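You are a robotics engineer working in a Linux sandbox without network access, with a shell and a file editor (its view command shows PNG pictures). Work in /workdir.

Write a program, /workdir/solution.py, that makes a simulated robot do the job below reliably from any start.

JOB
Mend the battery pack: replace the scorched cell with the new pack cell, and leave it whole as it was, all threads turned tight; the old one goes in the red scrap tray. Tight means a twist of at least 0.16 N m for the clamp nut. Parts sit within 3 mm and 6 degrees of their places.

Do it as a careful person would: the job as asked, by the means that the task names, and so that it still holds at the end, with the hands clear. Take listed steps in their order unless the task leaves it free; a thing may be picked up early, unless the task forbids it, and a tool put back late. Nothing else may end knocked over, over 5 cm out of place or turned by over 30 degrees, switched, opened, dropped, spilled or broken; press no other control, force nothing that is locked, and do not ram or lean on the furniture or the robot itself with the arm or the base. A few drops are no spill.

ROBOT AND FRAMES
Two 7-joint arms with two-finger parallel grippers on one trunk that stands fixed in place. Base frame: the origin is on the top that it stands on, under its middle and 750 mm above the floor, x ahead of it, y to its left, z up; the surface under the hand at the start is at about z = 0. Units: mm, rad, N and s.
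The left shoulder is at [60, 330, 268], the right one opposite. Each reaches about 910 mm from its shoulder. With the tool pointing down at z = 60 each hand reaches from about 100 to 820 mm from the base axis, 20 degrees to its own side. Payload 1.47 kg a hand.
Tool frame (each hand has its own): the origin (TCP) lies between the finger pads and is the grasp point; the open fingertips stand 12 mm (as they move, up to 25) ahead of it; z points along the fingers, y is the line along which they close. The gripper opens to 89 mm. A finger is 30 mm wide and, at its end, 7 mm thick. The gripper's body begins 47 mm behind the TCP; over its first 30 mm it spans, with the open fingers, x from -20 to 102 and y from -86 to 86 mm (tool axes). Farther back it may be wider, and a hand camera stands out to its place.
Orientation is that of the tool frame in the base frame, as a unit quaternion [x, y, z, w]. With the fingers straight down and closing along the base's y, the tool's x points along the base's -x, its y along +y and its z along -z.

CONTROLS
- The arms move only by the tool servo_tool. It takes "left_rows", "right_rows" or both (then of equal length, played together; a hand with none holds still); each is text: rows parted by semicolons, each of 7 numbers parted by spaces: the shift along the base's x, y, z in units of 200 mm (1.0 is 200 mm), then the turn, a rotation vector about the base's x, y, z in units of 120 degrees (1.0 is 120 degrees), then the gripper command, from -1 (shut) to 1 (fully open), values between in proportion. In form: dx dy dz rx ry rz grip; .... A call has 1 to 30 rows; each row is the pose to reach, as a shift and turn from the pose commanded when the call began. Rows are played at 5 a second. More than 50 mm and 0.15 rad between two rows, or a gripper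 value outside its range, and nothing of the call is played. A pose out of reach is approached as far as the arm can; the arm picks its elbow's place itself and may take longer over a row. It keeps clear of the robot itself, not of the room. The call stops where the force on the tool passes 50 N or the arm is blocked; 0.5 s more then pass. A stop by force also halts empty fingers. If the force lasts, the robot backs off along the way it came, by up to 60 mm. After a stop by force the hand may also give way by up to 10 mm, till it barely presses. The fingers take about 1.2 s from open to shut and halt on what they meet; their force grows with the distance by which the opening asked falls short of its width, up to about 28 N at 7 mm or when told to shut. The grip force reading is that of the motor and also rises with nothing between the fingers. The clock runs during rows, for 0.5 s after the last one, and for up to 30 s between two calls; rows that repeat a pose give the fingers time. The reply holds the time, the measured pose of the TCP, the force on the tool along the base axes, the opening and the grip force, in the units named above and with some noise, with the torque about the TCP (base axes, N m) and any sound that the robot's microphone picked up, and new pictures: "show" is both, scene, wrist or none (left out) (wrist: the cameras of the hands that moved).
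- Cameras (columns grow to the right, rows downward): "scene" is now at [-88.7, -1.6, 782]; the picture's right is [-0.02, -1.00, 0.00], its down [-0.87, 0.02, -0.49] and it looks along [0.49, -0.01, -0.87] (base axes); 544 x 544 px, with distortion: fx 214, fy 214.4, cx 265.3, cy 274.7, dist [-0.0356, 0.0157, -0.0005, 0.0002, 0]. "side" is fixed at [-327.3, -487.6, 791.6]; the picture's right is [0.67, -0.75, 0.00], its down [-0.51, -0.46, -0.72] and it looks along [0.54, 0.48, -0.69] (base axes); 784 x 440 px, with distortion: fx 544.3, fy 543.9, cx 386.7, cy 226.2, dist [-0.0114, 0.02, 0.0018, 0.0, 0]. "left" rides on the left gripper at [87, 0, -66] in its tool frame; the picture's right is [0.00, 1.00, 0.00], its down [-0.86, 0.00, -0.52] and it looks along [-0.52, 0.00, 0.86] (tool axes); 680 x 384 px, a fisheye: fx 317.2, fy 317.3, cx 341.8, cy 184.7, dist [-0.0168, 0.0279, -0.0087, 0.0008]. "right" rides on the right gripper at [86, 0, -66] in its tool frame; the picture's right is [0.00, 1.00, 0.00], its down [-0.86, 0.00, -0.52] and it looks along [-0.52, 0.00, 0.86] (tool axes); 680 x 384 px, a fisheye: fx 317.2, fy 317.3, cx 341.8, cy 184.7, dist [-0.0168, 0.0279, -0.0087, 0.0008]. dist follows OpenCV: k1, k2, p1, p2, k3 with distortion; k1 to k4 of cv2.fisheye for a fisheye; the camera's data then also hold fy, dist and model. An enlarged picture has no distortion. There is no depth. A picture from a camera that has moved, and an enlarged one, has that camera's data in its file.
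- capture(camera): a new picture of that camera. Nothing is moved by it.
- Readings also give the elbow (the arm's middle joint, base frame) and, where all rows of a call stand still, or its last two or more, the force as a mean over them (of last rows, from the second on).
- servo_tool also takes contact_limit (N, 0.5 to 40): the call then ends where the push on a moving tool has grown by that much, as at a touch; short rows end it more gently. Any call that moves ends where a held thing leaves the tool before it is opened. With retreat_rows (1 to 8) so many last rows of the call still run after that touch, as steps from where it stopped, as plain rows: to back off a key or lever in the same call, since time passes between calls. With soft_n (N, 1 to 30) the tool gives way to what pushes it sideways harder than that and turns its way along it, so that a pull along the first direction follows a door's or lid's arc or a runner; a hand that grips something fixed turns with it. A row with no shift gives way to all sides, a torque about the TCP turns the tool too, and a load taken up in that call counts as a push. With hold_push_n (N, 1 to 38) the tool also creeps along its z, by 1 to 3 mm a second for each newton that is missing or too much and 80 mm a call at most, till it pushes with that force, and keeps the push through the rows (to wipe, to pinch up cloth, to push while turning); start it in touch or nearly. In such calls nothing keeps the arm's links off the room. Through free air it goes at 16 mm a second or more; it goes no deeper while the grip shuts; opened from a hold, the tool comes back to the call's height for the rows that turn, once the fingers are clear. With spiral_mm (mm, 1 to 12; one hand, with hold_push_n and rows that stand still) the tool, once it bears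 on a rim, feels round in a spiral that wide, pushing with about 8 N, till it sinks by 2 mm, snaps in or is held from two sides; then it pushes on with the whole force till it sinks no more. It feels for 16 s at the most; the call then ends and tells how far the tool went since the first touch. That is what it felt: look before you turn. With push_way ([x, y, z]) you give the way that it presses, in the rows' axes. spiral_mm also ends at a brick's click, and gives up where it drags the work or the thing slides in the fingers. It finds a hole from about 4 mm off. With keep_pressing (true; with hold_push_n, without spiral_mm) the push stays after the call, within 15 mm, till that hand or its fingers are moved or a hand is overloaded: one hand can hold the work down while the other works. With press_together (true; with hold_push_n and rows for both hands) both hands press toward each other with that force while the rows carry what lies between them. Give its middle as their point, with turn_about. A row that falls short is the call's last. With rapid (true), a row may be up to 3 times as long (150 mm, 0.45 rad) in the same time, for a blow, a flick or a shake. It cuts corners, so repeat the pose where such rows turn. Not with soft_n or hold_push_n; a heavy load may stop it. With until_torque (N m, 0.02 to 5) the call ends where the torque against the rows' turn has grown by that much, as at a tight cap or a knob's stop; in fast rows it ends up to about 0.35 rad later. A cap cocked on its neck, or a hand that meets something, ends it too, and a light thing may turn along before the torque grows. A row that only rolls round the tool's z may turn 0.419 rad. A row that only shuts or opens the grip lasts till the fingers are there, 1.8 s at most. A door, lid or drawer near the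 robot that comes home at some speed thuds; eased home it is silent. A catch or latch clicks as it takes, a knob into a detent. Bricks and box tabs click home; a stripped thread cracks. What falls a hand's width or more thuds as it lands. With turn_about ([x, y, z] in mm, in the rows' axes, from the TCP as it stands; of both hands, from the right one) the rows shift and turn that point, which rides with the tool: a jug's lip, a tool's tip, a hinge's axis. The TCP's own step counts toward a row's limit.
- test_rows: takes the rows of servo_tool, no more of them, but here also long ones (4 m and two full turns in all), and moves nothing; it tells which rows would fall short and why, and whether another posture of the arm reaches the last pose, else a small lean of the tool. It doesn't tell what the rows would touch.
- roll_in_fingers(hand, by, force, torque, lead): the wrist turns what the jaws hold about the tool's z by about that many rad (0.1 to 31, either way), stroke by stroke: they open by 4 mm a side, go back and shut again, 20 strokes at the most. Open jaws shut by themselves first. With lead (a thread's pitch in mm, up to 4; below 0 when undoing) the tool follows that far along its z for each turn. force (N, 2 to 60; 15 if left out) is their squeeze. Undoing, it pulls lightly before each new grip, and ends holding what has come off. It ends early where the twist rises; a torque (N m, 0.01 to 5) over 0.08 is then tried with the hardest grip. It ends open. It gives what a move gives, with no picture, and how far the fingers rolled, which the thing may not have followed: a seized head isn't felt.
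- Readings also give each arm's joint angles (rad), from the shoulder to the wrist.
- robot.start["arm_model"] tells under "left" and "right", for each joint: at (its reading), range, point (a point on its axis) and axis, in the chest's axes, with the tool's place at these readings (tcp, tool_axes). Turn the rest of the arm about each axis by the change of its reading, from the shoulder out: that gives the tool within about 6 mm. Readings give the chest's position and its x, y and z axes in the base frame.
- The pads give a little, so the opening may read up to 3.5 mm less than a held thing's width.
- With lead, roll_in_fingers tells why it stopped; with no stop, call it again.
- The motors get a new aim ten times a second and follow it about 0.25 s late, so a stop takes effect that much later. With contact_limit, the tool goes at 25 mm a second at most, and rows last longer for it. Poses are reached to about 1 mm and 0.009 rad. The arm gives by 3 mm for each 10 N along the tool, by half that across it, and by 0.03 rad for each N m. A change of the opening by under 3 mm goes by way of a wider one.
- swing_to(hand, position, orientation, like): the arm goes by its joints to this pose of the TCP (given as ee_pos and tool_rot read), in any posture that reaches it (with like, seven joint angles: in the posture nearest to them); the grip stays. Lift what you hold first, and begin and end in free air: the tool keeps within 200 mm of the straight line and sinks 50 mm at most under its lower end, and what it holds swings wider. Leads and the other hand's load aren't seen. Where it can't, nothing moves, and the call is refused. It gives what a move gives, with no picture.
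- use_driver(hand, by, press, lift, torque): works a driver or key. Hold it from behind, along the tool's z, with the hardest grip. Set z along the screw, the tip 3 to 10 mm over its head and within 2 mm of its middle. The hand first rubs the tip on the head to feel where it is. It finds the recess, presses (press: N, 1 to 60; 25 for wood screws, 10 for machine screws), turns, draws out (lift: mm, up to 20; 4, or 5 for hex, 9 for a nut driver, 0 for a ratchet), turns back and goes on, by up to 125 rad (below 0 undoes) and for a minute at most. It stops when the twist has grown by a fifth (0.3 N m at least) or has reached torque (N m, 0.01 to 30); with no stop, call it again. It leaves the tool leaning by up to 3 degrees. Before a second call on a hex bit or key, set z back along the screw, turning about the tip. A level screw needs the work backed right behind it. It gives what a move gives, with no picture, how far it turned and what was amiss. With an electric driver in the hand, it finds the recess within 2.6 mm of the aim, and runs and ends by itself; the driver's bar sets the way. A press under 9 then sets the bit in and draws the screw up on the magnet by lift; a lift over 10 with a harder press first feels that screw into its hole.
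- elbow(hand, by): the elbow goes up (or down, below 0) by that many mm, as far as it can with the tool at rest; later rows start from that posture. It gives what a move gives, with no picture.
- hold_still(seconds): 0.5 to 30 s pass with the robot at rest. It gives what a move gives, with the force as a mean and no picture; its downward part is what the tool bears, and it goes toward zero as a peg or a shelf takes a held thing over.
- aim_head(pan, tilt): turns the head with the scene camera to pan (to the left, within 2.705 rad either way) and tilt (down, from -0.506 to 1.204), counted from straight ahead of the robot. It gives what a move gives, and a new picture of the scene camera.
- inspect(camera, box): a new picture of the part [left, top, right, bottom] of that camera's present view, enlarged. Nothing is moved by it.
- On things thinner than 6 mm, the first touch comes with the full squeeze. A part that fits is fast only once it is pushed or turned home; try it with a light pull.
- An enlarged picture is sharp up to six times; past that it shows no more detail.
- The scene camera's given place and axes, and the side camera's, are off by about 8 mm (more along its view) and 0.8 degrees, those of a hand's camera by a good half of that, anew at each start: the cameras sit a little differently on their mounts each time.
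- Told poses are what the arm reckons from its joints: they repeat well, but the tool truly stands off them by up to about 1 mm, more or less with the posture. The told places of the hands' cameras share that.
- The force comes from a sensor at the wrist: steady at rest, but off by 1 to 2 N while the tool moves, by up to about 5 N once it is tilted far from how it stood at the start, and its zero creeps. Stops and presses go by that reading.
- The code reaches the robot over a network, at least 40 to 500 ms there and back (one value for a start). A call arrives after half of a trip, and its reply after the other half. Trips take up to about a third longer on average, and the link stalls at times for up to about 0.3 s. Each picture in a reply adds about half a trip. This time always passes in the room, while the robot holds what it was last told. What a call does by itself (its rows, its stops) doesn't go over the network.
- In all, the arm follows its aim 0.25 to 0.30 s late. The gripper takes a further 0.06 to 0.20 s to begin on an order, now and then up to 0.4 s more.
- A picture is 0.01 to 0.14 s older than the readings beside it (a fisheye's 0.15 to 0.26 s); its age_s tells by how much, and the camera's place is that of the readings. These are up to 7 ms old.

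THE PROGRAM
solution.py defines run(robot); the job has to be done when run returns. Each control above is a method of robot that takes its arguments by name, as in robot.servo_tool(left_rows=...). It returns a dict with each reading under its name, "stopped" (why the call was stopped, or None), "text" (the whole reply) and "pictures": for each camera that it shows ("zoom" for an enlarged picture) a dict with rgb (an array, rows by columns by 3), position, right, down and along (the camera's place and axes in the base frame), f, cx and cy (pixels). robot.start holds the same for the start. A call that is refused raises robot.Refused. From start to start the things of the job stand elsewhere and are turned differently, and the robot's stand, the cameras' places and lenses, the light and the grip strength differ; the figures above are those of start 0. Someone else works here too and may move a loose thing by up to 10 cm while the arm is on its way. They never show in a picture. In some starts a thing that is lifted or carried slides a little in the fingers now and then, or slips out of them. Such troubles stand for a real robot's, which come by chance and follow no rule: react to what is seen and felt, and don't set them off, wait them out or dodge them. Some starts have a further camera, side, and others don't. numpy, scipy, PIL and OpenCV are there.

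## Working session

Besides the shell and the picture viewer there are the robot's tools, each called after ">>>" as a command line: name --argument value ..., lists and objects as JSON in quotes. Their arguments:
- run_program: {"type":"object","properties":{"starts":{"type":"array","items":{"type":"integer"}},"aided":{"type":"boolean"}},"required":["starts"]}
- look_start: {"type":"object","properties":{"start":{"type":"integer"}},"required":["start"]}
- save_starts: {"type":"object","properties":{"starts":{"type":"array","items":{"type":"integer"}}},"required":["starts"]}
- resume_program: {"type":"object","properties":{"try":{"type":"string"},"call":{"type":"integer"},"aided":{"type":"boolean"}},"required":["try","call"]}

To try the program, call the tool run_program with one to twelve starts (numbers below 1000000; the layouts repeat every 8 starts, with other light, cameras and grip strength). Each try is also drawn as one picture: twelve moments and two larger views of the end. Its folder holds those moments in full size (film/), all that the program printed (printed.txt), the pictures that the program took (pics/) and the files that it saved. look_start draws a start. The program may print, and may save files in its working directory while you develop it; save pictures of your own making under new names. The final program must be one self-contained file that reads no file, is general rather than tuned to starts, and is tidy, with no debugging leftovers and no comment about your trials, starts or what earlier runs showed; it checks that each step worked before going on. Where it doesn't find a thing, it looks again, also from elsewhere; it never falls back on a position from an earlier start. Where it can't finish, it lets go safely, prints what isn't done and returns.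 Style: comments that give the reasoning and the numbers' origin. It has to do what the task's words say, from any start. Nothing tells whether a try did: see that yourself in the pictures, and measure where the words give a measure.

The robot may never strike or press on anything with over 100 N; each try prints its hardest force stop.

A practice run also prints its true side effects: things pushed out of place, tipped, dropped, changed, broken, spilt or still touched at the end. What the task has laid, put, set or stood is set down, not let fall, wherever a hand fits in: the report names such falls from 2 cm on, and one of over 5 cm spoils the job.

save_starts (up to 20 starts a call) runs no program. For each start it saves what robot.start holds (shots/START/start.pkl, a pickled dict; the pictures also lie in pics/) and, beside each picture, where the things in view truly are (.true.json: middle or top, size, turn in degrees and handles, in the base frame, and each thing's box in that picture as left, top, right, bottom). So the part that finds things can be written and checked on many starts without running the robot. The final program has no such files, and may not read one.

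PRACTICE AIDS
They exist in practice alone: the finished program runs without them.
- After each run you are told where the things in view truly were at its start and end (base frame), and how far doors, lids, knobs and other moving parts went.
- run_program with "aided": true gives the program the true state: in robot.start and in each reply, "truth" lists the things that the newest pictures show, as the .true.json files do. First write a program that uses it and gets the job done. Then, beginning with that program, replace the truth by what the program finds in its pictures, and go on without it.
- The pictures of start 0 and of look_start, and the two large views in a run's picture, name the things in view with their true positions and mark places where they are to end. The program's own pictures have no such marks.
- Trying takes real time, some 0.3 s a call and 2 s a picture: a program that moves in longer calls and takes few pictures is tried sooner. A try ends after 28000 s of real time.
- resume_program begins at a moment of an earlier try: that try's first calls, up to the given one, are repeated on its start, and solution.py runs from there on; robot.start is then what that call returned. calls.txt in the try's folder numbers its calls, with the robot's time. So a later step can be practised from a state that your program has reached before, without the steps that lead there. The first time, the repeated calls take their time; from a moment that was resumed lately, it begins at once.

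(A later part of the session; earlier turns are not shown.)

```bash
cd /workdir; cat src/c_arm.py src/d_room.py
```

```text
# -------------------------------------------------------------------- moving

FINGERTIP = 25.0                        # nearly shut fingers end this far ahead of the TCP
FINGER_HALF = 15.0                      # half a finger's width
ROLL_RANGE = 168 * DEG                  # of the wrist, either way from the arm's bearing


class Stance(namedtuple('Stance', 'x y z heading lean opening')):
    """A pose of the hand, and the gap between its fingers.

    `heading` is where the camera stands out to. A `lean` below 0 tilts the wrist
    that way too, about the line along which the fingers close.
    """

    @property
    def point(self):
        return np.array(self[:3])

    def raised(self, by):
        return self._replace(z=self.z + by)


def attitude(stances):
    heading, lean = np.asarray(stances).T[3:5]
    return Rotation.from_euler('ZXY', np.transpose([heading, np.full_like(lean, np.pi), lean]))


# How a thing sits in the fingers: its place in the tool frame, its heading less
# the hand's, and the lean of the hand at which it is level.
Hold = namedtuple('Hold', 'offset twist lean')


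class Arm:
    def __init__(self, robot, side):
        self.robot, self.side = robot, side
        self.shoulder = np.array([60.0, 330.0 if side == 'left' else -330.0, 268.0])
        # Straight ahead of the shoulder and higher than all that stands on the table.
        self.rest = Stance(330.0, self.shoulder[1], 400.0, 0.0, 0.0, 60.0)
        # The pack's heading is to the left. Over it, each hand points away from its shoulder.
        self.plain_twist = np.pi if side == 'left' else 0.0
        self.fix = np.zeros(6)          # see View
        self.load = self.hold = None
        self.read(robot.start, 0.0)
        self.aim, self.aim_turn = self.stance, self.turn
        self.idle_force = self.idle_twist = 0.0

    def read(self, reply, heading):
        def reading(name):
            return reply.get(f'{self.side}_{name}')

        self.turn = Rotation.from_quat(reading('tool_rot'))
        x, y, z = self.turn.as_matrix().T
        heading += wrap(np.arctan2(y[0], -y[1]) - heading)
        self.stance = Stance(*reading('ee_pos'), heading, np.arctan2(x[2], -z[2]), reading('gripper_width'))
        self.force = (reading('mean force') or reading('force'))[2]
        self.twist = reading('torque')[2]
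        # Left to itself, the elbow creeps round the shoulder until a joint is at its end.
        self.wound_up = abs(reading('joint angles')[0]) > 2 or abs(reading('joint angles')[2]) > 1.5

    def bearing(self, place):
        return np.arctan2(place[1] - self.shoulder[1], place[0] - self.shoulder[0])

    def easiest(self, heading, place, period=2 * np.pi):
        """Of the headings that do the same, the one with the least roll of the wrist."""
        return self.bearing(place) + wrap(heading - self.bearing(place), period)

    def lift_to_reach(self, stances, margin):
        """How much higher each stance has to be for the arm to take it.

        By the arm's model the wrist lies 247 mm behind the TCP and 76 mm off the
        tool's axis. The elbow lets it come 155 to 580 mm from the shoulder.
        """
        axis = attitude(stances).apply(UP)
        flange = stances[:, :3] - 247 * axis - self.shoulder
        outward = flange * [1, 1, 0]
        outward -= axis * np.sum(outward * axis, 1, keepdims=True)
        wrist = flange - 76 * outward / np.linalg.norm(outward, axis=1, keepdims=True)
        spare = (155 + margin) ** 2 - wrist[:, 0] ** 2 - wrist[:, 1] ** 2
        lift = np.where(spare > 0, np.sqrt(np.abs(spare)) - wrist[:, 2], -np.inf)
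        overwound = np.abs(stances[:, 3] - self.bearing(stances.T)) > ROLL_RANGE
        return np.where(overwound | (np.linalg.norm(wrist, axis=1) > 580), 9999, lift)

    def body(self, stances):
        """Points on the underside of the hand, and of its load unless it is open, for each stance."""
        load = None if stances[:, 5].all() else self.load
        gap = (load.shape.width if load else stances[:, 5].max()) / 2
        # From the fingertips back: x from and to, y from and to (both ways), z.
        boxes = [(-15, 15, gap, gap + 9, FINGERTIP), (-15, 15, gap, gap + 13, 8), (-15, 15, gap, gap + 24, -21),
                 (-25, 25, 0, 52 + 0.8 * gap, -42), (73, 109, 0, 22, -67), (-55, 55, 0, 55, -85)]
        points = np.array([(x, side * y, z) for x0, x1, y0, y1, z in boxes for x in np.linspace(x0, x1, 3)
                           for y in np.linspace(y0, y1, 3) for side in (-1, 1)])
        if load:
            foot = load.shape.outline()[0][::3] - load.height * UP
            level = attitude(Stance(0, 0, 0, -self.hold.twist, self.hold.lean, 0))
            points = np.vstack([points, self.hold.offset + level.inv().apply(foot)])
        return stances[:, None, :3] + points @ attitude(stances).inv().as_matrix()

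    def unwind(self):
        """Brings the arm to rest in a posture with the elbow up and the wrist mid-range."""
        self.move(self.aim._replace(z=max(self.aim.z, self.rest.z)), strict=False)
        self.read(self.robot.swing_to(hand=self.side, position=list(self.rest[:3]),
                                      orientation=attitude(self.rest).as_quat().tolist(),
                                      like=[0, -0.8, 0, 2.3, 0, 1.5, 0]), 0.0)
        self.aim, self.aim_turn = self.stance._replace(opening=self.aim.opening), self.turn

    def move(self, *ways, step=35, pause=0, strict=True, **options):
        """Goes straight from stance to stance. Tells whether a limit in `options` ended it."""
        rows, last = [], np.array(self.aim)
        for way in map(np.array, ways):
            shift, turn = np.linalg.norm((way - last)[:3]), np.hypot(*(way - last)[3:5])
            # A row may turn by 0.15 rad, or by 0.419 if it only rolls the hand.
            rolls = bool(rows) and shift < 1 and way[4] == last[4] == 0
            count = int(max(shift / step, turn / (0.4 if rolls else 0.13))) + 1
            rows += [Stance(*row[:5], 0 if self.load else way[5]) for row in np.linspace(last, way, count + 1)[1:]]
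            last = way
        rows += rows[-1:] * pause
        for first in range(0, len(rows), 30):
            stopped, miss = self.play(rows[first:first + 30], options)
            if stopped and options:
                return True
            if stopped or (miss > 8 and strict):
                raise Misfit(f'the {self.side} arm did not get where it was sent')
        return False

    def as_rows(self, stances):
        """The stances as the robot takes them: shifts and turns from its present aim."""
        def numbers(row):
            turn = (attitude(row) * self.aim_turn.inv()).as_rotvec()
            if abs(turn[2] - (row.heading - self.aim.heading)) > np.pi:
                turn *= 1 - 2 * np.pi / np.linalg.norm(turn)
            return [*(row.point - self.aim.point) / 200, *turn / (120 * DEG), np.clip(row.opening / 44.5 - 1, -1, 1)]

        return {f'{self.side}_rows': ';'.join(' '.join(f'{n:.5f}' for n in numbers(row)) for row in stances)}

    def reaches(self, stances):
        """Asks the robot, which also knows how near the hand may come to its own column."""
        return 'fall short' not in self.robot.test_rows(**self.as_rows(stances))['text']

    def play(self, rows, options):
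        reply = self.robot.servo_tool(**self.as_rows(rows), **options)
        end = rows[-1]
        self.read(reply, (rows[0].heading + end.heading) / 2 if reply['stopped'] else end.heading)
        # A turn counts by what it does to the end of a plate.
        miss = max(np.linalg.norm(self.stance.point - end.point), 75 * (self.turn * attitude(end).inv()).magnitude())
        self.aim, self.aim_turn = end, attitude(end)
        if reply['stopped'] or miss > 2.5:
            self.forget_aim()
        if self.load and self.stance.opening < self.load.shape.width - 6:
            self.load.pose, lost, self.load = self.load_pose(), self.load, None
            raise Lost(lost, 'slipped out of the fingers')
        return reply['stopped'], miss

    def forget_aim(self):
        """Rows count from the robot's aim; after a stop that is where the hand stands."""
        self.aim, self.aim_turn = self.stance._replace(opening=self.aim.opening), self.turn

    def settle(self, stance):
        """Takes a stance in free air as exactly as the arm can, and notes the sensor's zero."""
        self.move(stance, pause=2)
        if np.linalg.norm(self.stance.point - stance.point) > 0.6:
            self.forget_aim()
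            self.move(stance, pause=2)
        self.idle_force, self.idle_twist = self.force, self.twist

    def feel(self, stance, force=3, step=3):
        """Goes slowly towards a stance; tells whether the hand met something."""
        return self.move(stance, step=step, contact_limit=force)

    def press(self, force, **options):
        """Lets the hand sink until it bears down with that force."""
        self.move(self.aim, pause=8, strict=False, hold_push_n=force, push_way=[0, 0, -1], **options)
        self.forget_aim()

    def lift_out(self, height, pull):
        """Lifts what is gripped, unless that takes more than `pull`: the pack tips at 4 N and lifts at 6 to 9."""
        start = self.aim
        for rise in (2, 5, height):
            self.move(start.raised(rise), step=8, pause=3, strict=False)
            if self.idle_force - self.force > pull:
                self.move(start, step=4, strict=False)
                return False
        return True

    def set_opening(self, opening):
        self.move(self.aim._replace(opening=opening))

    def grasp(self, thing):
        self.set_opening(0)
        # The pads give by up to 3.5 mm.
        if not -4 < self.stance.opening - thing.shape.width < 3:
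            raise Misfit(f'the fingers did not close on the {thing.name}')
        self.take_over(thing)

    def take_over(self, thing):
        self.load, thing.in_pack = thing, False
        self.note_hold(thing.pose)

    def release(self):
        thing, self.load.pose, self.load = self.load, self.load_pose(), None
        self.set_opening(thing.shape.width + 8)

    def note_hold(self, pose):
        twist = 0.0 if self.load.round else wrap(pose[3] - self.stance.heading)
        lean = self.aim.lean + pose[4] * np.cos(pose[3] - self.stance.heading)
        self.hold = Hold(self.turn.inv().apply(pose[:3] - self.stance.point), twist, lean)

    def load_pose(self):
        offset, twist, lean = self.hold
        return np.array([*self.stance.point + self.turn.apply(offset),
                         self.stance.heading + twist, (lean - self.aim.lean) * np.cos(twist), 0])

    def stance_for(self, pose):
        """The stance that brings the load, level, to this pose."""
        stance = Stance(0, 0, 0, self.easiest(pose[3] - self.hold.twist, pose), self.hold.lean, 0)
        return Stance(*pose[:3] - attitude(stance).apply(self.hold.offset), *stance[3:])

    def look(self):
        return View(self.robot.capture(camera=self.side)['pictures'][self.side], self.fix)

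    def zoom(self, view, thing, pose):
        """An enlarged view of the thing, which is sharper than the wide one."""
        ring = 1.1 * thing.shape.outline()[0] + 12 * thing.shape.outline()[1]
        pixels = view.project(turn_of(pose).apply(np.vstack([ring, ring - thing.height * UP])) + pose[:3])
        frame = np.array(view.rgb.shape[1::-1])
        size = np.clip(np.ptp(pixels, axis=0).max(), 120, frame.min())
        corner = np.clip((pixels.min(0) + pixels.max(0) - size) / 2, 0, frame - size)
        reply = self.robot.inspect(camera=self.side, box=[int(v) for v in (*corner, *corner + size)])
        return View(reply['pictures']['zoom'], self.fix, view.white)


# ------------------------------------------------------------- keeping clear

CLUTTER = 120.0                         # height allowed for things that the program does not know


class Room:
    """What stands on the table, as a height over each place."""

    def __init__(self, arms, things):
        self.things = things
        # What is fixed, as (shape, pose): the camera mast's foot, bracket and pole,
        # the arms' columns, and the walls 650 ahead of the robot and 740 to its right.
        self.blocks = [(disc(104), (0, 0, 70, 0)), (Shape(130, 54, 5), (8, 0, 110, 0)), (disc(40), (-25, 0, 800, 0)),
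                       *((disc(126), (*arm.shoulder[:2], 340, 0)) for arm in arms),
                       *((Shape(2000, 2000, 0), (x, y, 2000, 0)) for x, y in ((1650, 0), (0, -1740)))]
        self.drawing = None             # place of the drawing on the leaflet
        self.surveys = {}               # a wide view of the table from each arm

    def height(self, points, margin, ignore=None):
        x, y = points[..., 0], points[..., 1]
        # The leaflet faces the robot. It is 420 wide and 193 deep, and its face
        # rises by 2 in 1 to 265. Its foot's middle is 26 nearer than the drawing
        # and 100 to the left of it.
        depth, aside = x - (self.drawing[0] - 26) + margin, y - (self.drawing[1] + 100)
        height = np.clip(2 * depth, 0, 265) * ((np.abs(aside) < 210 + margin) & (depth < 193 + 2 * margin))
        known = [(t.shape, t.pose) for t in self.things if t.pose is not None and t is not ignore]
        for shape, pose in self.blocks + known:
            (c, s, _), u, v = towards(pose[3]), x - pose[0], y - pose[1]
            height = np.maximum(height, pose[2] * (shape.distance(c * u + s * v, c * v - s * u) < margin))
        return height

    def bare(self, points):
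        """Whether the table under these points was empty in the survey of their side."""
        def seen(view):
            pixels = view.project(points * [1, 1, 0]).reshape(-1, points.shape[-2], 2)
            return view.read(view.mask('table'), pixels).reshape(points.shape[:-1]) > 0.5

        return np.where(points[..., 1] > 0, seen(self.surveys['left']), seen(self.surveys['right']))

    def lift(self, arm, stances, margin, ignore=None):
        """How much higher each stance has to be, to be in reach and clear of all that is known."""
        stances = np.array(stances, float).reshape(-1, 6)
        body = arm.body(stances)
        overlap = self.height(body, margin, ignore or arm.load) - body[..., 2]
        return np.maximum(overlap.max(1), arm.lift_to_reach(stances, margin))

    def risk(self, stances):
        """How deep the camera, which stands out farthest, dips into where unknown things may be."""
        stances = np.array(stances, float)
        housing = np.array([(x, y, -67) for x in (75, 100, 125) for y in (-36, -18, 0, 18, 36)])
        points = stances[:, None, :3] + housing @ attitude(stances).inv().as_matrix()
        unknown = ~self.bare(points) & (self.height(points, 10) == 0)
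        return (np.maximum(CLUTTER + 10 - points[..., 2], 0) * unknown).mean(1)

    def route(self, arm, goal):
        """The stances of a low way to the goal, straight or with one bend."""
        start, end = np.array(arm.aim), np.array(goal)
        middle, far = (start + end) / 2, apart(start, end) > 40
        bends = [middle]
        if far:
            bends += [np.r_[middle[:2] + (dx, dy), middle[2:]]
                      for dx in range(-120, 121, 30) for dy in range(-120, 121, 60)]
        options = []
        for bend in bends:
            way = np.vstack([np.linspace(start, bend, 10), np.linspace(bend, end, 10)])
            way[:, 2] = 0
            z = self.lift(arm, way, 12 if far else 3).max() + 8
            if far:
                z = max(z, CLUTTER + 8 - arm.body(way)[..., 2].min())
            z = max(z, min(start[2], end[2]))
            options.append((z + 0.1 * (apart(start, bend) + apart(bend, end)), z, bend))
        _, z, bend = min(options, key=lambda option: option[0])
        if z > 450:
            raise Misfit(f'there is no way for the {arm.side} hand')
        return [Stance(*s[:2], max(s[2], z), *s[3:]) for s in (start, bend, end)] + [goal]

    def admits(self, arm, stance, margin):
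        return not self.risk([stance]).any() and self.lift(arm, stance, margin) <= 0

    def free_places(self, arm, thing):
        """Poses on empty table, the nearest and roomiest first, where the upright hand can take the thing."""
        places = [arm.shoulder + (dx, dy, 0) for dx in range(120, 480, 12) for dy in range(-228, 229, 12)]
        places.sort(key=lambda place: apart(place, arm.shoulder))
        headings = np.sign(arm.shoulder[1]) * np.array([-90, 0, 90]) * DEG
        for margin in (24, 15):
            u, v = np.meshgrid(np.linspace(-1, 1, 15) * (thing.shape.length / 2 + 12),
                               np.linspace(-1, 1, 7) * (thing.shape.width / 2 + margin))
            for place, heading in itertools.product(places, headings):
                ground = place + np.outer(u, towards(heading)) + np.outer(v, towards(heading + np.pi / 2))
                grip = Stance(*place[:2], max(thing.height, FINGERTIP) + 8, heading, 0, thing.shape.width + 16)
                if (self.bare(ground).all() and not self.height(ground, 5, arm.load).any()
                        and self.admits(arm, grip, margin - 12)):
                    yield np.array([*place[:2], thing.height, heading + arm.plain_twist, 0, 0])

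    def parking_place(self, arm, later):
        """A pose for the load. The nearest places are left to the `later` parts, so none is carried over another."""
        count = len(self.blocks)
        for thing in later:
            self.blocks += [(thing.shape, pose) for pose in itertools.islice(self.free_places(arm, thing), 1)]
        turns = np.outer(np.arange(0, 360, 30) * DEG if arm.load.round else 0, np.eye(6)[3])
        poses = (pose + turn for pose in self.free_places(arm, arm.load) for turn in turns)
        pose = next((pose for pose in poses if self.admits(arm, arm.stance_for(pose).raised(8), 6)), None)
        del self.blocks[count:]
        if pose is None:
            raise Stuck(f'there is no free place for the {arm.load.name}')
        return pose
```

```bash
cd /workdir; sed -n 1,340p src/e_job.py
```

```text
# ------------------------------------------------------------------- the job

ATTEMPTS = 5
STROKE = 200 * DEG                      # as far as the wrist turns a nut without the camera nearing the mast
NUT_PULL = 2.5                          # N: a nut that bears this pull is on its thread
TIGHT = 0.16                            # N m, as the job asks


def finger_drop(lean):
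    """From the TCP down to the fingers' lowest corner."""
    return FINGERTIP * np.cos(lean) + FINGER_HALF * abs(np.sin(lean))


def grip_stance(thing, heading, lean, depth, play, shift=0):
    """The stance in which the fingers' lowest corner reaches `depth` down the thing's sides, `shift` along it."""
    corner = FINGER_HALF * np.cos(lean) - FINGERTIP * abs(np.sin(lean))
    # Leaning fingers hold near that corner, but 7 mm within their edge.
    place = thing.pose[:3] + turn_of(thing.pose).apply([shift, 0, 0])
    place -= np.sign(lean) * max(7 - corner, 0) * towards(heading)
    return Stance(*place + (finger_drop(lean) - depth) * UP, heading, lean, thing.shape.width + play)


def grips_on(thing, arm, play):
    """All the ways to take a loose thing, as (how awkward it is, stance)."""
    turns, shifts = (range(0, 360, 15), [0]) if thing.round else ((0, 180), range(-54, 55, 18))
    for turn, shift, lean in itertools.product(turns, shifts, (0, -10, -20, -30, -40, 15, 30)):
        heading = arm.easiest(thing.pose[3] - arm.plain_twist + turn * DEG, thing.pose)
        awkward = 1.7 * abs(lean) + abs(shift) + (5 * abs(heading - arm.aim.heading) if thing.round else turn / 3)
        yield awkward, grip_stance(thing, heading, lean * DEG, min(thing.height - 1.3, 15), play, shift)


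def turned(stance, angle):
    """A stance turned along the posts' thread."""
    return stance._replace(heading=stance.heading + angle).raised(angle / (2 * np.pi) * PITCH)


class Job:
    def __init__(self, robot):
        self.robot = robot
        self.arms = [Arm(robot, 'left'), Arm(robot, 'right')]
        self.arm = self.arms[0]         # one arm works at a time, the other is at rest
        self.spacer, self.plates, self.tray = make_spacer(), make_plates(), make_tray()
        self.nuts = [make_nut('left nut', POST), make_nut('right nut', -POST)]
        self.old_cell, self.new_cell = make_scorched_cell(), make_new_cell()
        self.room = Room(self.arms, [*make_frame(), self.spacer, *self.plates, *self.nuts,
                                     self.old_cell, self.new_cell, self.tray])
        self.tight_top = {}             # the height of each nut as it was found, by touch

    def steps(self):
        """All there is to do, in its order, as (words, action, arguments)."""
        return [('finding the pack', self.get_ready),
                *((f'looking round with the {arm.side} hand', self.survey, arm) for arm in self.arms),
                ('finding the new cell and the red tray', self.find_the_rest),
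                *((f'taking off the {t.name}', self.take_off, t) for t in self.nuts + self.plates[::-1]),
                ('finding the scorched cell', self.find_scorched_cell),
                ('putting the scorched cell in the red tray', self.scrap, self.old_cell),
                *((f'fitting the {t.name}', self.install, t) for t in [self.new_cell] + self.plates),
                *((f'screwing on the {t.name}', self.screw_on, t) for t in self.nuts[::-1]),
                ('tightening the nuts', self.tighten)]

    def persist(self, action, *arguments):
        """Does a step, and does it over where it has not worked."""
        lost = None
        for attempt in range(ATTEMPTS):
            try:
                if attempt:
                    self.back_off()
                if self.arm.wound_up:
                    self.arm.unwind()
                if lost:
                    self.look_for(lost)
                    lost = None
                return action(*arguments)
            except Misfit as trouble:
                print(f'Trying again: {trouble}')
                if isinstance(trouble, Lost):
                    lost = trouble.thing
        raise Stuck(f'it did not work in {ATTEMPTS} attempts')

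    def back_off(self):
        """Frees the hand: what it holds is parked, anything else is let go."""
        arm = self.arm
        if arm.load:
            self.lift_load(max(POST_TOP + 12 + arm.load.height - arm.load_pose()[2], 10))
            self.park()
            self.see_pack()
        else:
            arm.set_opening(min(arm.stance.opening + 8, 60))
            arm.move(arm.aim.raised(40), step=8, strict=False)

    def travel(self, goal):
        self.arm.move(*self.room.route(self.arm, goal), pause=1)

    def use(self, arm):
        """Changes arms. Each reckons places a little differently, so it glances at the pack for itself."""
        if arm is not self.arm:
            self.travel(self.arm.rest)
            self.arm, layer = arm, self.top_layer()
            self.travel(self.above(layer, layer.pose, 90))
            if self.sight(layer, arm.look(), layer.pose, 110):
                self.place_pack(layer.pose)

    def nearest_arm(self, place):
        return min(self.arms, key=lambda arm: apart(arm.shoulder, place))

    # Finding things

    def get_ready(self):
        for arm in self.arms:
            arm.unwind()
        self.find_pack_and_leaflet()

    def survey(self, arm):
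        self.arm = arm
        self.calibrate()
        # The hand's camera looks back at the fingers; leaning lets it see ahead.
        self.travel(arm.rest._replace(lean=20 * DEG, opening=88))
        self.room.surveys[arm.side] = view = arm.look()
        for thing in (self.tray, self.new_cell):
            if thing.pose is None:
                self.sight(thing, view, arm.rest, 240)
        self.travel(arm.rest)

    def find_the_rest(self):
        """Nothing is taken apart before all that the job needs has been seen."""
        for thing in (self.tray, self.new_cell):
            if thing.pose is None:
                self.locate(thing)

    def find_pack_and_leaflet(self):
        """By the head's camera, to within some 20 mm."""
        lid, drawing = self.plates[-1], make_drawing()
        for pan, tilt in ((0, 1.2), (0, 0.95), (0.5, 1.1), (-0.5, 1.1)):
            view = View(self.robot.aim_head(pan=pan, tilt=tilt)['pictures']['scene'])
            for pose in rough_poses(view, lid, (250, 0), lid.seat, 250):
                # The true lid has a nut on either end.
                ends = [at(pose[:3] + nut.station * towards(pose[3]), nut.seat - 3) for nut in self.nuts]
                blue = [at(pose[:3] + x * towards(pose[3]), lid.seat) for x in (-35, 0, 35)]
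                if min(view.share('blue', p, 8) for p in blue) < 0.6 or max(view.share('blue', p, 6) for p in ends) > 0.6:
                    continue
                for place in rough_poses(view, drawing, (250, 0), drawing.height, 250):
                    if apart(place, pose) > 90:
                        self.place_pack([*pose[:3], np.pi / 2 + wrap(pose[3] - np.pi / 2, np.pi)])
                        self.room.drawing = place[:2]
                        return
        raise Stuck('the pack and its leaflet are not to be seen')

    def calibrate(self):
        """Finds how the hand's camera sits on its mount, from six views of the closed pack.

        As told, it is some 5 mm and 0.5 degrees off; the holes allow 1 mm.
        """
        arm, lid = self.arm, self.plates[-1]
        rims, views, poses, before = self.rims_of(lid), [], [], lid.pose
        for shift, z, turn in ((0, 310, 0), (0, 195, 0), (45, 195, 80), (-45, 195, 80), (0, 195, 150), (0, 310, 150)):
            heading = arm.easiest(lid.pose[3], lid.pose, np.pi)
            place = lid.pose[:3] + shift * towards(heading)
            self.travel(Stance(*at(place, z), heading - np.sign(heading) * turn * DEG, 0, 70))
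            view, spread = arm.look(), (10, 10, 10, 0.1, 0, 0)
            guesses = [pose for error in (-8, 8) for pose in rough_poses(view, lid, lid.pose, lid.seat + error, 110, 2)
                       if apart(pose, self.room.drawing) > 70]
            pose, _ = best_fit(view, rims, guesses + [lid.pose], spread)
            views.append(arm.zoom(view, lid, pose))
            pose, quality = fit_pose(views[-1], rims, pose, spread)
            if quality < SEEN:
                raise Misfit('the lid is not clearly seen')
            pose[3] = lid.pose[3] + wrap(pose[3] - lid.pose[3], np.pi)
            poses.append(pose)
            self.place_pack(pose)
        pose, arm.fix, quality = mounting(views, poses, Outline(rims), lid.seat)
        if quality < SEEN:
            arm.fix = np.zeros(6)
            raise Misfit('the views of the pack do not agree')
        self.place_pack(pose)
        # What the head's camera got wrong about the pack, it got wrong about the leaflet too.
        if apart(pose, before) < 35:
            self.room.drawing = self.room.drawing + (pose - before)[:2]

    def seat_of(self, thing):
        pack = self.spacer.pose
        return np.array([*at(pack[:3] + thing.station * towards(pack[3]), thing.seat), pack[3], 0, 0])

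    def along_pack(self, arm):
        return arm.easiest(self.spacer.pose[3] - arm.plain_twist, self.spacer.pose)

    def place_pack(self, pose):
        self.spacer.pose = np.array(pose)
        for thing in self.room.things:
            if thing.in_pack:
                thing.pose = self.seat_of(thing)

    def top_layer(self):
        return [layer for layer in [self.spacer] + self.plates if layer.in_pack][-1]

    def rims_of(self, thing):
        """The nuts hide the ends of the lid, and stand in for them."""
        nuts = [nut for nut in self.nuts if nut.in_pack and thing is self.plates[-1]]
        return [*thing.rims, *(NUT_RIM._replace(x=nut.station, z=NUT_RIM.z + nut.height) for nut in nuts)]

    def see_pack(self):
        """Looks where the pack is now (it is loose), and that its top layer lies as it should."""
        layer = self.top_layer()
        view = self.locate(layer)
        self.place_pack(layer.pose)
        return view

    def levels(self, thing, place, reach=0):
        """The heights at which the top of a level thing can be, within `reach` of that place."""
        if thing.in_pack:
            return [thing.seat]
        levels = [thing.height]
        if thing is self.new_cell or (thing is not self.tray and self.tray.covers(place)):
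            levels.append(TRAY_FLOOR + thing.height)
        if thing is not self.tray and self.spacer.covers(place, 30 + reach):
            levels += [z + thing.height for z in (BASE_TOP, max(self.top_layer().seat, CELL_TOP), POST_TOP)]
        return levels

    def sight(self, thing, view, centre, span):
        """Looks for a thing in a view, and notes its pose if it is there."""
        rims, last = self.rims_of(thing), thing.pose
        turning = 0 if thing.round else 0.1
        heights = {round(z / 25): z for z in self.levels(thing, centre, span / 3)[::-1]}.values()
        blots = [blot for z in heights for blot in rough_poses(view, thing, centre, z, span)]
        best = SEEN
        for blot in sorted(blots, key=lambda blot: apart(blot, centre)) + [last] * (last is not None):
            if not thing.in_pack and self.is_taken(blot, thing):
                continue
            close = self.arm.zoom(view, thing, blot)
            guesses = [blot] + rough_poses(close, thing, blot, blot[2], 10, 1)
            if last is not None and apart(last, blot) < 25:
                guesses.append(last * [1, 1, 1, 1, 0, 0])
            pose, quality = best_fit(close, rims, guesses, (5, 5, 5, turning, 0, 0))
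            level = min(self.levels(thing, pose), key=lambda z: abs(z - pose[2]))
            if abs(level - pose[2]) < 0.035 * (close.origin[2] - level):
                # The line of sight is surer than the distance along it.
                pose[:3] += (pose[:3] - close.origin) * (level - pose[2]) / (pose[2] - close.origin[2])
                pose, quality = fit_pose(close, rims, pose, (5, 5, 0, turning, 0, 0), reaches=(2, 1.5))
            elif thing.in_pack or pose[2] < level:
                quality = 0
            if thing in self.plates and not thing.in_pack and quality < 0.7:
                # A plate that has fallen may lie askew on something.
                guesses = [blot + [*(close.origin - blot[:3]) * nearer, 0, pitch, 0]
                           for nearer in (0.03, 0.08) for pitch in (-0.2, 0, 0.2)]
                askew, better = best_fit(close, rims, guesses, (8, 8, 10, turning, 0.2, 0.2))
                if 0.8 * better > max(quality, SEEN) and askew[2] > thing.height:
                    pose, quality = askew, better
            if quality > best:
                if last is not None and np.cos(pose[3] - last[3]) < 0:
                    pose[3:] = pose[3] + np.pi, -pose[4], -pose[5]
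                thing.pose, best = pose, quality
            # Things that merely resemble it stay under this.
            if best > 0.6:
                break
        return best > SEEN

    def is_taken(self, pose, thing):
        """Whether what shows there is something else: a print on the leaflet, the robot, its twin."""
        spine = np.outer([-0.5, 0, 0.5], towards(pose[3])) * (thing.shape.length - thing.shape.width)
        height = self.room.height(pose[:3] + spine, -3, thing).min()
        return height > pose[2] - 3 and height != self.tray.height

    def above(self, thing, place, height):
        """The stance from which to look down on a thing: along it, if it is a plate."""
        arm = self.arm
        if thing.round or thing is self.tray or place is not thing.pose:
            headings = arm.easiest(arm.aim.heading + np.arange(0, 360, 30) * DEG, place)
        else:
            headings = arm.easiest(place[3] + np.array([0, np.pi]), place)
        opening = 0 if arm.load else min(thing.shape.width + 20, 56)
        stances = [Stance(*place[:3] + height * UP, heading, 0, opening) for heading in headings]
        lifts = np.maximum(self.room.lift(arm, stances, 12) + 8, 0)
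        wanted = arm.aim.heading if len(headings) > 2 else arm.easiest(place[3] - arm.plain_twist, place)
        best = np.argmin(lifts + 10 * np.abs(headings - wanted) + 8 * np.abs(headings - arm.bearing(place)))
        return stances[best].raised(lifts[best])

    def lookouts(self, thing):
        """Brings the hand to one place after another from which the thing may show."""
        last = thing.pose
        places = [np.array([x, side * y, 0]) for x, y in ((120, 130), (230, 330), (420, 330), (250, 520), (450, 540))
                  for side in (-1, 1)]
        places.sort(key=lambda place: apart(place, self.arm.aim if last is None else last))
        looks = [] if last is None else [(last, 90, 110), (last, 250, 220)]
        for place, height, span in looks + [(place, 330, 240) for place in places if not thing.in_pack]:
            if not self.arm.load and apart(place, self.arm.shoulder) > 480:
                self.use(self.nearest_arm(place))
            self.travel(self.above(thing, place, height))
            yield place, span

    def locate(self, thing):
        """Finds a thing, and returns a view of it from straight above."""
        for centre, span in self.lookouts(thing):
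            for _ in range(3):
                view = self.arm.look()
                if not self.sight(thing, view, centre, span):
                    break
                stance, aim = self.above(thing, thing.pose, 90), self.arm.aim
                if np.linalg.norm(stance.point - aim.point) < 12 and abs(stance.heading - aim.heading) < 0.15:
                    return view
                self.travel(stance)
                centre, span = thing.pose, 110
        raise Stuck(f'the {thing.name} is nowhere to be seen')

    def look_for(self, thing):
        """Finds a part that was lost. Over the pack, it may have fallen into its seat."""
        if thing in (self.old_cell, self.new_cell) and apart(thing.pose, self.seat_of(thing)) < 10:
            # Too little shows of a cell in its hole.
            thing.in_pack = abs(self.touch(thing, 30) - thing.seat) < 2
        if not thing.in_pack:
            self.locate(thing)
            thing.in_pack = np.linalg.norm((thing.pose - self.seat_of(thing))[:3]) < 3

    def find_scorched_cell(self):
        """It is the one without a white cap."""
        view, cell = self.see_pack(), self.old_cell
        caps = []
        for cell.station in CELL_STATIONS:
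            caps.append(view.paleness(self.seat_of(cell)[:3], 5))
        darkest, second = np.argsort(caps)[:2]
        if caps[darkest] > 0.6 * caps[second]:
            raise Misfit('no cell looks scorched')
        cell.station = self.new_cell.station = CELL_STATIONS[darkest]
        cell.pose = self.seat_of(cell)

    # Taking things up and putting them down

    def plan_grip(self, thing):
        """The arm and stance that take a loose thing most plainly and with the most room."""
        options = []
        for arm, play in itertools.product(self.arms, (14, 7)):
            costs, grips = zip(*grips_on(thing, arm, play))
            costs = np.array(costs) + 5 * self.room.risk(grips) - 2 * play + 150 * (arm is not self.arm)
            options += [(costs[i], arm, grips[i]) for i in np.flatnonzero(self.room.lift(arm, grips, 3, thing) < 1)]
        for _, arm, grip in sorted(options, key=lambda option: option[0]):
            # Tried 5 mm nearer to the column and lower, lest it be on the very edge of the reach.
            worst = Stance(*grip.point - 5 * (towards(arm.bearing(grip)) + UP), *grip[3:])
            if arm.reaches(self.room.route(arm, grip.raised(35)) + [worst]):
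                return arm, grip
        raise Misfit(f'no hand gets at the {thing.name}')

    def pick_up(self, thing):
```

```bash
cd /workdir; sed -n 341,650p src/e_job.py; cat dbg.py inj.py plans.py
```

```text
        self.locate(thing)
        arm, grip = self.plan_grip(thing)
        self.use(arm)
        planned = thing.pose
        self.travel(grip.raised(35))
        if not self.sight(thing, arm.look(), planned, 60) or apart(thing.pose, planned) > 6:
            raise Misfit(f'the {thing.name} has been moved')
        turn = 0 if thing.round else wrap(thing.pose[3] - planned[3])
        self.take(thing, Stance(*grip.point + (thing.pose - planned)[:3], grip.heading + turn, *grip[4:]), 35)

    def fetch(self, thing):
        """Takes a loose thing so that it can be fitted. From an awkward place, it is first moved to a better one."""
        for _ in range(3):
            self.pick_up(thing)
            offset, twist, lean = self.arm.hold
            # A nut turns about the tool's axis. A plate goes back the same way round as it came off.
            if (abs(offset[0]) < 12 and abs(lean) < (2 if thing in self.nuts else 32 if thing.round else 12) * DEG
                    and (thing.round or np.cos(twist - self.arm.plain_twist) > 0)):
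                return
            self.park()
            self.see_pack()
        raise Misfit(f'the {thing.name} cannot be taken as it has to be')

    def reach_down(self, grip):
        self.travel(grip.raised(25))
        self.arm.settle(grip.raised(25))
        if self.arm.feel(grip, 4) and self.arm.stance.z > grip.z + 2:
            raise Misfit('the fingers met something on their way down')

    def take(self, thing, grip, height):
        self.reach_down(grip)
        self.arm.grasp(thing)
        self.lift_load(height)

    def lift_load(self, height):
        arm, thing = self.arm, self.arm.load
        # The heaviest plate weighs 1.4 N, and the posts rub a little.
        if not arm.lift_out(height, NUT_PULL if thing in self.nuts else 5):
            arm.release()
            raise Lost(thing, 'is caught on the pack')

    def measure_hold(self):
        """Looks how the load sits in the fingers now; tells whether it showed clearly."""
        arm, thing = self.arm, self.arm.load
        expected = arm.load_pose()
        view = arm.zoom(arm.look(), thing, expected)
        slid = [expected + [*arm.turn.apply([x, 0, z]), 0, 0, 0] for x in (-4, 0, 4) for z in range(-8, 9, 4)]
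        tilted = [guess + [0, 0, 0, 0, tilt, 0] for guess in slid[::2] for tilt in (-0.15, 0, 0.15)]
        quality = SEEN
        # Depth and tilt show poorly in one view, so a change is believed only if it fits much better.
        for guesses, shift, tilt in (([expected], 0.7, 0), (slid, 3, 0), (tilted, 3, 0.1)):
            spread = (shift, shift, shift, 0 if thing.round else 0.01, tilt, 0)
            pose, better = best_fit(view, thing.rims, guesses, spread, reaches=(3, 2, 1.5, 1.5))
            if 0.75 * better > quality:
                arm.note_hold(pose)
                quality = better
        return quality > SEEN

    def set_down(self, pose):
        arm, thing = self.arm, self.arm.load
        self.travel(arm.stance_for(pose).raised(35))
        # A plate may have tipped in the fingers; nuts and cells hang straight.
        if not thing.round:
            self.measure_hold()
        goal = arm.stance_for(pose)
        arm.move(goal.raised(25))
        if not arm.feel(goal.raised(-12), 2.5, step=2) or arm.stance.z > goal.z + 8:
            self.room.blocks.append((disc(30), pose))
            raise Misfit(f'the {thing.name} did not come to stand where it should')
        arm.release()
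        arm.move(arm.aim.raised(30), step=10)

    def park(self):
        later = [plate for plate in self.plates if plate.in_pack and self.old_cell.in_pack]
        self.set_down(self.room.parking_place(self.arm, later))

    # Opening the pack

    def take_off(self, thing):
        if thing.in_pack:
            # The parts are parked on the side where the scorched cell has to go.
            self.use(self.nearest_arm(self.tray.pose))
            self.see_pack()
            if thing in self.nuts:
                self.unscrew(thing)
            else:
                grip = grip_stance(thing, self.along_pack(self.arm), 0, thing.height - 1, 8)
                self.take(thing, grip, POST_TOP + 12 + thing.height - thing.seat)
        else:
            self.pick_up(thing)
        self.park()
        self.locate(thing)

    def scrap(self, cell):
        if cell.in_pack:
            self.use(self.nearest_arm(self.tray.pose))
            self.see_pack()
            # The spacer leaves 11 mm of the cell free. The lean lets the hand work near its own shoulder.
            self.take(cell, grip_stance(cell, self.along_pack(self.arm), -20 * DEG, 9.5, 8), 75)
        elif not self.tray.covers(cell.pose, -8):
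            self.fetch(cell)
        if self.arm.load:
            self.locate(self.tray)
            arm, tray = self.arm, self.tray.pose
            spots = [tray[:3] + turn_of(tray).apply([x, y, 0]) for x in (0, -15, 15, -30, 30) for y in (0, -12, 12)]
            poses = [np.array([*at(spot, TRAY_FLOOR + cell.height), arm.bearing(spot), 0, 0]) for spot in spots]
            lifts = self.room.lift(arm, [arm.stance_for(pose) for pose in poses], 8)
            self.set_down(poses[np.maximum(lifts, self.tray.height).argmin()])
        self.locate(self.tray)
        self.locate(cell)
        if not self.tray.covers(cell.pose, -8):
            raise Misfit(f'the {cell.name} is not in the {self.tray.name}')

    # Closing the pack

    def install(self, thing):
        if not thing.in_pack:
            self.fetch(thing)
            self.insert(thing)
        self.see_pack()

    def bring_over(self, thing, heading):
        """Holds the load exactly over its seat, just higher than the posts. Returns the stance in the seat."""
        arm, seat = self.arm, self.seat_of(thing)
        seat[3] = heading
        lift = POST_TOP + 6 + thing.height - thing.seat
        self.travel(arm.stance_for(seat).raised(lift + 10))
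        if not self.measure_hold():
            raise Misfit(f'the {thing.name} does not show clearly in the fingers')
        arm.settle(arm.stance_for(seat).raised(lift))
        return arm.stance_for(seat)

    def insert(self, thing):
        arm = self.arm
        goal = self.bring_over(thing, self.along_pack(arm) if thing.round else self.spacer.pose[3])
        # The fingers meet the spacer some 4 mm before a cell is home; it sinks the rest by itself.
        home = max(goal.z, SPACER_TOP + finger_drop(goal.lean))
        for _ in range(8):
            before = arm.stance.z
            if not arm.feel(arm.aim._replace(z=home - 5), 5, step=2):
                raise Misfit(f'the {thing.name} has missed the pack')
            if arm.stance.z < home + 2.5:
                break
            # Only a part that is held up is moved about; one that is on the posts would drag the pack.
            if arm.stance.z > before - 1.5:
                arm.press(7, spiral_mm=4)
        else:
            raise Misfit(f'the {thing.name} does not go in')
        arm.release()
        thing.in_pack, thing.pose = True, self.seat_of(thing)
        arm.move(arm.aim.raised(30), step=10)
        if thing.round and abs(self.touch(thing) - thing.seat) > 2:
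            raise Stuck(f'the {thing.name} has not sunk into its seat')

    def touch(self, thing, reach=13):
        """The height of a part's top in the pack, felt with the shut fingers from `reach` over its seat."""
        arm, seat = self.arm, self.seat_of(thing)
        stance = Stance(*seat[:3] + FINGERTIP * UP, self.along_pack(arm), 0, 0)
        self.travel(stance.raised(reach + 5)._replace(opening=arm.aim.opening))
        arm.set_opening(0)
        arm.settle(stance.raised(reach))
        arm.feel(stance.raised(-5), 3, step=1)
        top = arm.stance.z - FINGERTIP
        arm.move(stance.raised(reach + 5))
        return top

    # The nuts

    def at_nut(self, nut, top, side):
        """The open hand round the head of a nut, wound to one side of its stroke."""
        seat = self.seat_of(nut)
        heading = self.arm.bearing(seat) / 3 + side * STROKE / 2
        return Stance(*at(seat, top + FINGERTIP - 12), heading, 0, nut.shape.width + 8)

    def stroke(self, nut, angle):
        """Takes a new grip and turns the nut by `angle` (above 0 undoes it), following the thread."""
        arm = self.arm
        start = self.at_nut(nut, 0, -np.sign(angle))._replace(z=arm.aim.z)
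        shut = start._replace(opening=0)
        arm.move(start._replace(heading=arm.aim.heading), start, shut, turned(shut, angle))
        if arm.stance.opening < nut.shape.width - 6:
            nut.in_pack = False
            raise Lost(nut, 'has left its post')

    def let_go_of(self, nut):
        self.arm.set_opening(nut.shape.width + 8)
        self.arm.move(self.arm.aim.raised(25), step=10)

    def top_of(self, nut):
        top = self.touch(nut)
        if top < nut.seat - 3.5:
            nut.in_pack = False
            raise Lost(nut, 'is not on its post')
        return top

    def unscrew(self, nut):
        arm = self.arm
        top = self.top_of(nut)
        self.tight_top.setdefault(nut, top)
        grip = self.at_nut(nut, top, -1)
        self.reach_down(grip)
        # The thread holds for about seven turns; the post's tip has none.
        for count in range(1, 22):
            self.stroke(nut, STROKE)
            risen = top - self.tight_top[nut] + count * STROKE / (2 * np.pi) * PITCH
            if risen > 6.5 and arm.lift_out(20, NUT_PULL):
                nut.pose[2] = top + arm.stance.z - grip.z
                arm.take_over(nut)
                return
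        raise Misfit(f'the {nut.name} does not come off')

    def start_thread(self, nut):
        arm = self.arm
        goal = self.bring_over(nut, self.at_nut(nut, 0, 1).heading)
        if not arm.feel(goal.raised(2), 4, step=1):
            raise Misfit(f'the {nut.name} has missed its post')
        # The post's pointed tip centres the nut, which sinks by 4 mm to the thread.
        arm.press(4)
        if arm.load_pose()[2] - nut.height > POST_TOP - 1.5:
            raise Misfit(f'the {nut.name} does not slip over its post')
        start = Stance(*arm.stance.point, *goal[3:])
        arm.move(start, turned(start, -STROKE))
        arm.load, nut.in_pack, nut.pose = None, True, self.seat_of(nut)
        for _ in range(2):
            self.stroke(nut, -STROKE)
        if arm.lift_out(20, NUT_PULL):
            arm.load, nut.in_pack = nut, False
            raise Misfit(f'the {nut.name} has not caught its thread')
        self.let_go_of(nut)

    def screw_on(self, nut):
        """Leaves the nut 1 mm short: drawn down alone, it would lever up the lid's other end."""
        if not nut.in_pack:
            self.fetch(nut)
            self.start_thread(nut)
        for _ in range(3):
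            self.see_pack()
            top = self.top_of(nut)
            angle = (top - self.tight_top[nut] - 0.7) / PITCH * 2 * np.pi
            if angle < np.pi:
                return
            self.reach_down(self.at_nut(nut, top, 1))
            count = int(angle / STROKE) + 1
            for _ in range(count):
                self.stroke(nut, -angle / count)
            self.let_go_of(nut)
        raise Misfit(f'the {nut.name} does not go down its thread')

    def tighten(self):
        # The first nut is tried again once the second bears on the lid as well.
        for nut in self.nuts + self.nuts[:1]:
            self.see_pack()
            self.draw_tight(nut)
            self.let_go_of(nut)
        for nut in self.nuts:
            if abs(self.touch(nut) - self.tight_top[nut]) > 2:
                raise Stuck(f'the {nut.name} is tight, but not at the height that it had')
        self.see_pack()

    def draw_tight(self, nut):
        """Turns on in small steps, and no further than needed.

        The twist grows over the last half turn. A single reading is off by up to
        0.1 N m, so the mean of the last few has to exceed TIGHT by a safe margin.
        """
        arm, readings = self.arm, [0.0] * 16
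        grip = self.at_nut(nut, self.tight_top[nut] + 2.5, 1)
        self.reach_down(grip)
        for _ in range(5):
            self.stroke(nut, -0.01)
            # 2 mm lower the arm bears down with 5 N, which keeps the loose pack from turning along.
            arm.move(arm.aim.raised(-2))
            end = arm.aim.heading - STROKE + 0.3
            while arm.aim.heading > end:
                arm.move(turned(arm.aim, -0.12 if max(readings[-3:]) > 0.12 else -0.3))
                readings.append(arm.twist - arm.idle_twist)
                if any(np.mean(readings[-n:]) > TIGHT + margin for n, margin in ((3, 0.11), (6, 0.08), (16, 0.04))):
                    return
            arm.set_opening(grip.opening)
            arm.move(arm.aim._replace(z=grip.z))
        raise Stuck(f'the {nut.name} does not get tight')

    def finish(self):
        """Leaves the hands empty and clear of the work."""
        try:
            self.back_off()
        except (Misfit, Stuck):
            if self.arm.load:
                self.arm.feel(self.arm.aim._replace(z=FINGERTIP))
                self.arm.release()
        self.travel(self.arm.rest)


def run(robot):
    job = Job(robot)
    steps = job.steps()
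    try:
        while steps:
            job.persist(*steps[0][1:])
            print('Done:', steps.pop(0)[0])
    except (Stuck, robot.Refused) as reason:
        print(f'Giving up: {reason}')
        print('Not done:', '; '.join(step[0] for step in steps))
    try:
        job.finish()
    except (Misfit, robot.Refused) as reason:
        print(f'Not done: taking the hand back to its rest ({reason})')


# ---- development log (not part of the program)
import time as _time, sys as _sys, pickle as _pickle
np.set_printoptions(precision=1,suppress=True,linewidth=220)
_LOG=open('log.txt','w');_N=[0,0.0];_TRUTH={}
def _log(*a): _LOG.write(' '.join(' '.join(str(x).split()) for x in (_N[0],'t%.0f'%_N[1],*a))+'\n');_LOG.flush()
_print=print
def print(*a): _log('##',*a);(a[0]=='Done:' and 'tighten' not in a[1]) or _print(_N[0],*[x if 'Traceback' in x or 'File' in x else x[:110] for x in a])
def _p(p): return np.r_[p[:3],np.array(p[3:5])/DEG]
class _Robot:
    def __init__(s,r): s.r=r;s.start=r.start;s.Refused=r.Refused
    def __getattr__(s,k):
        def f(**kw):
            r=getattr(s.r,k)(**kw);_N[0]+=1;_N[1]=r.get('time',_N[1])
            if r.get('truth'): _TRUTH['t']=r['truth']
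            side=kw.get('hand') or ('left' if 'left_rows' in kw else 'right' if 'right_rows' in kw else None)
            st=[];fr=_sys._getframe(1)
            while fr and fr.f_code.co_name not in('persist','run'): st.append(fr.f_code.co_name);fr=fr.f_back
            st='/'.join(x for x in st[::-1] if x not in('play','move'))
            if side and k!='test_rows': _log(st,side[0],np.array(r[side+'_ee_pos']),'f',np.array(r.get(side+'_mean force') or r[side+'_force']),'tq',r[side+'_torque'][2],'w',r[side+'_gripper_width'],'g',r[side+'_grasp_force'],'q',np.array(r[side+'_joint angles']),(r['stopped'] or '')[:110],[l for l in r['text'].split('\n') if not l.startswith(('left','right','chest','head','time','stopped'))] or '')
            else: _log(st,k+(' '+r['text'][:110] if k=='test_rows' else ''))
            return r
        return f
_NAMES={'lid':'pack lid','bus bar':'copper bus bar','left nut':'clamp nut','right nut':'clamp nut','new cell':'pack cell','spacer':'cell spacer','red tray':'red scrap tray'}
def _err(thing,pose):
    ts=[t for t in _TRUTH.get('t',[]) if t['name']==_NAMES.get(thing.name,thing.name)]
    if not ts: return ''
    c=lambda t:np.array([*t.get('centre',t.get('top'))[:2],t.get('foot_top_z',[0,26])[1]])
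    t=min(ts,key=lambda t:np.linalg.norm(c(t)-pose[:3]));return 'ERR %s %.1f tilt %s'%(pose[:3]-c(t),0 if thing.round else wrap(pose[3]-t['yaw']*DEG,np.pi)/DEG,t.get('tilt'))
_Q=[]
def _wrap(owner,name,after):
    old=owner[name] if isinstance(owner,dict) else getattr(owner,name)
    def new(*a,**k):
        r=old(*a,**k);after(r,*a);return r
    owner.__setitem__(name,new) if isinstance(owner,dict) else setattr(owner,name,new)
def _qs():
    s=' '.join('%.2f'%q for q in (_Q if len(_Q)<9 else _Q[:1]+[max(_Q[1:])]+_Q[-3:]));_Q.clear();return s
_wrap(globals(),'fit_pose',lambda r,*a:_Q.append(r[1]))
_wrap(globals(),'mounting',lambda r,*a:_log('  MOUNT',_p(r[0]),r[1][:3]/DEG,r[1][3:],'q %.2f'%r[2],_qs(),'FIX',r[1].round(5).tolist()))
_wrap(Job,'sight',lambda r,s,t,*a:_log('  SIGHT',t.name,r and _p(t.pose),_qs(),r and _err(t,t.pose)))
_wrap(Job,'measure_hold',lambda r,s:_log('  HOLD',s.arm.load.name,s.arm.hold.offset,np.array(s.arm.hold[1:])/DEG,_qs(),_err(s.arm.load,s.arm.load_pose())))
_mh=Job.measure_hold
def _mh2(s):
    a=s.arm;p=a.load_pose();t=a.load;r=_mh(s);_log('  PRIOR',t.name,_err(t,p));return r
Job.measure_hold=_mh2
_wrap(Job,'touch',lambda r,s,t,*a:_log('  TOUCH',t.name,'%.1f'%r))
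_wrap(Job,'calibrate',lambda r,s:_log('  LEAFLET',s.room.drawing+[70.5,100]))
_wrap(Room,'route',lambda r,*a:apart(r[0],r[-1])>40 and _log('  ROUTE',*[_p(x).round() for x in r[:3]]))
_run=run
def run(robot):
    try: _run(_Robot(robot))
    except Exception:
        import traceback;print(traceback.format_exc()[-1500:])

# ---- fault injection (practice only)
import os as _os
_PLAN=[]
_travel=Job.travel
def _travel2(s,goal):
    a=s.arm
    if a.load and _PLAN and a.load.name==_PLAN[0][0] and apart(a.aim,goal)>60:
        if _PLAN[0][1]>0: _PLAN[0][1]-=1
        else:
            f=_PLAN.pop(0)[2];way=s.room.route(a,goal);P=np.array(way)
            k=int(f);end=Stance(*(P[k]+(f-k)*(P[min(k+1,3)]-P[k])));_log('## INJECT',a.load.name,_p(end))
            play=a.play
            def p2(rows,o):
                if np.allclose(rows[-1][:5],end[:5]): rows=rows[:-3]+[r._replace(opening=a.load.shape.width+5) for r in rows[-3:]]+[rows[-1]._replace(opening=a.load.shape.width+5)]*3
                return play(rows,o)
            a.play=p2
            try: a.move(*way[:k+1],end)
            finally: del a.play
            a.set_opening(0)
    return _travel(s,goal)
Job.travel=_travel2
_run2=run
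def run(robot):
    key=tuple(np.round(robot.start['left_ee_pos']).astype(int).tolist());_log('KEY',key,_os.getcwd())
    t=[t for t in robot.start['truth'] if t['name']=='red scrap tray'][0]['top']
    lay=int(np.argmin([apart(t,p) for p in ((200,-357),(189,-347),(210,-329),(204,-347),(183,-311),(225,-331),(200,-299),(223,-371))]))
    _PLAN.extend(map(list,PLANS[lay]));_run2(robot)
PLANS={0:[('left nut',0,3),('right nut',0,1.7),('lid',0,1.5),('protection board',0,1.3),('pressure pad',0,0.3),('scorched cell',0,3)],
1:[('left nut',0,1.5),('right nut',0,1.8),('new cell',0,0.3)],
2:[('right nut',0,0.3),('scorched cell',0,1.2)],
3:[('lid',0,0.8),('protection board',0,1.6),('bus bar',0,1.4),('new cell',0,1.0)],
4:[('left nut',0,3),('right nut',0,3),('new cell',0,3)],
5:[('new cell',0,0.1)]}
```

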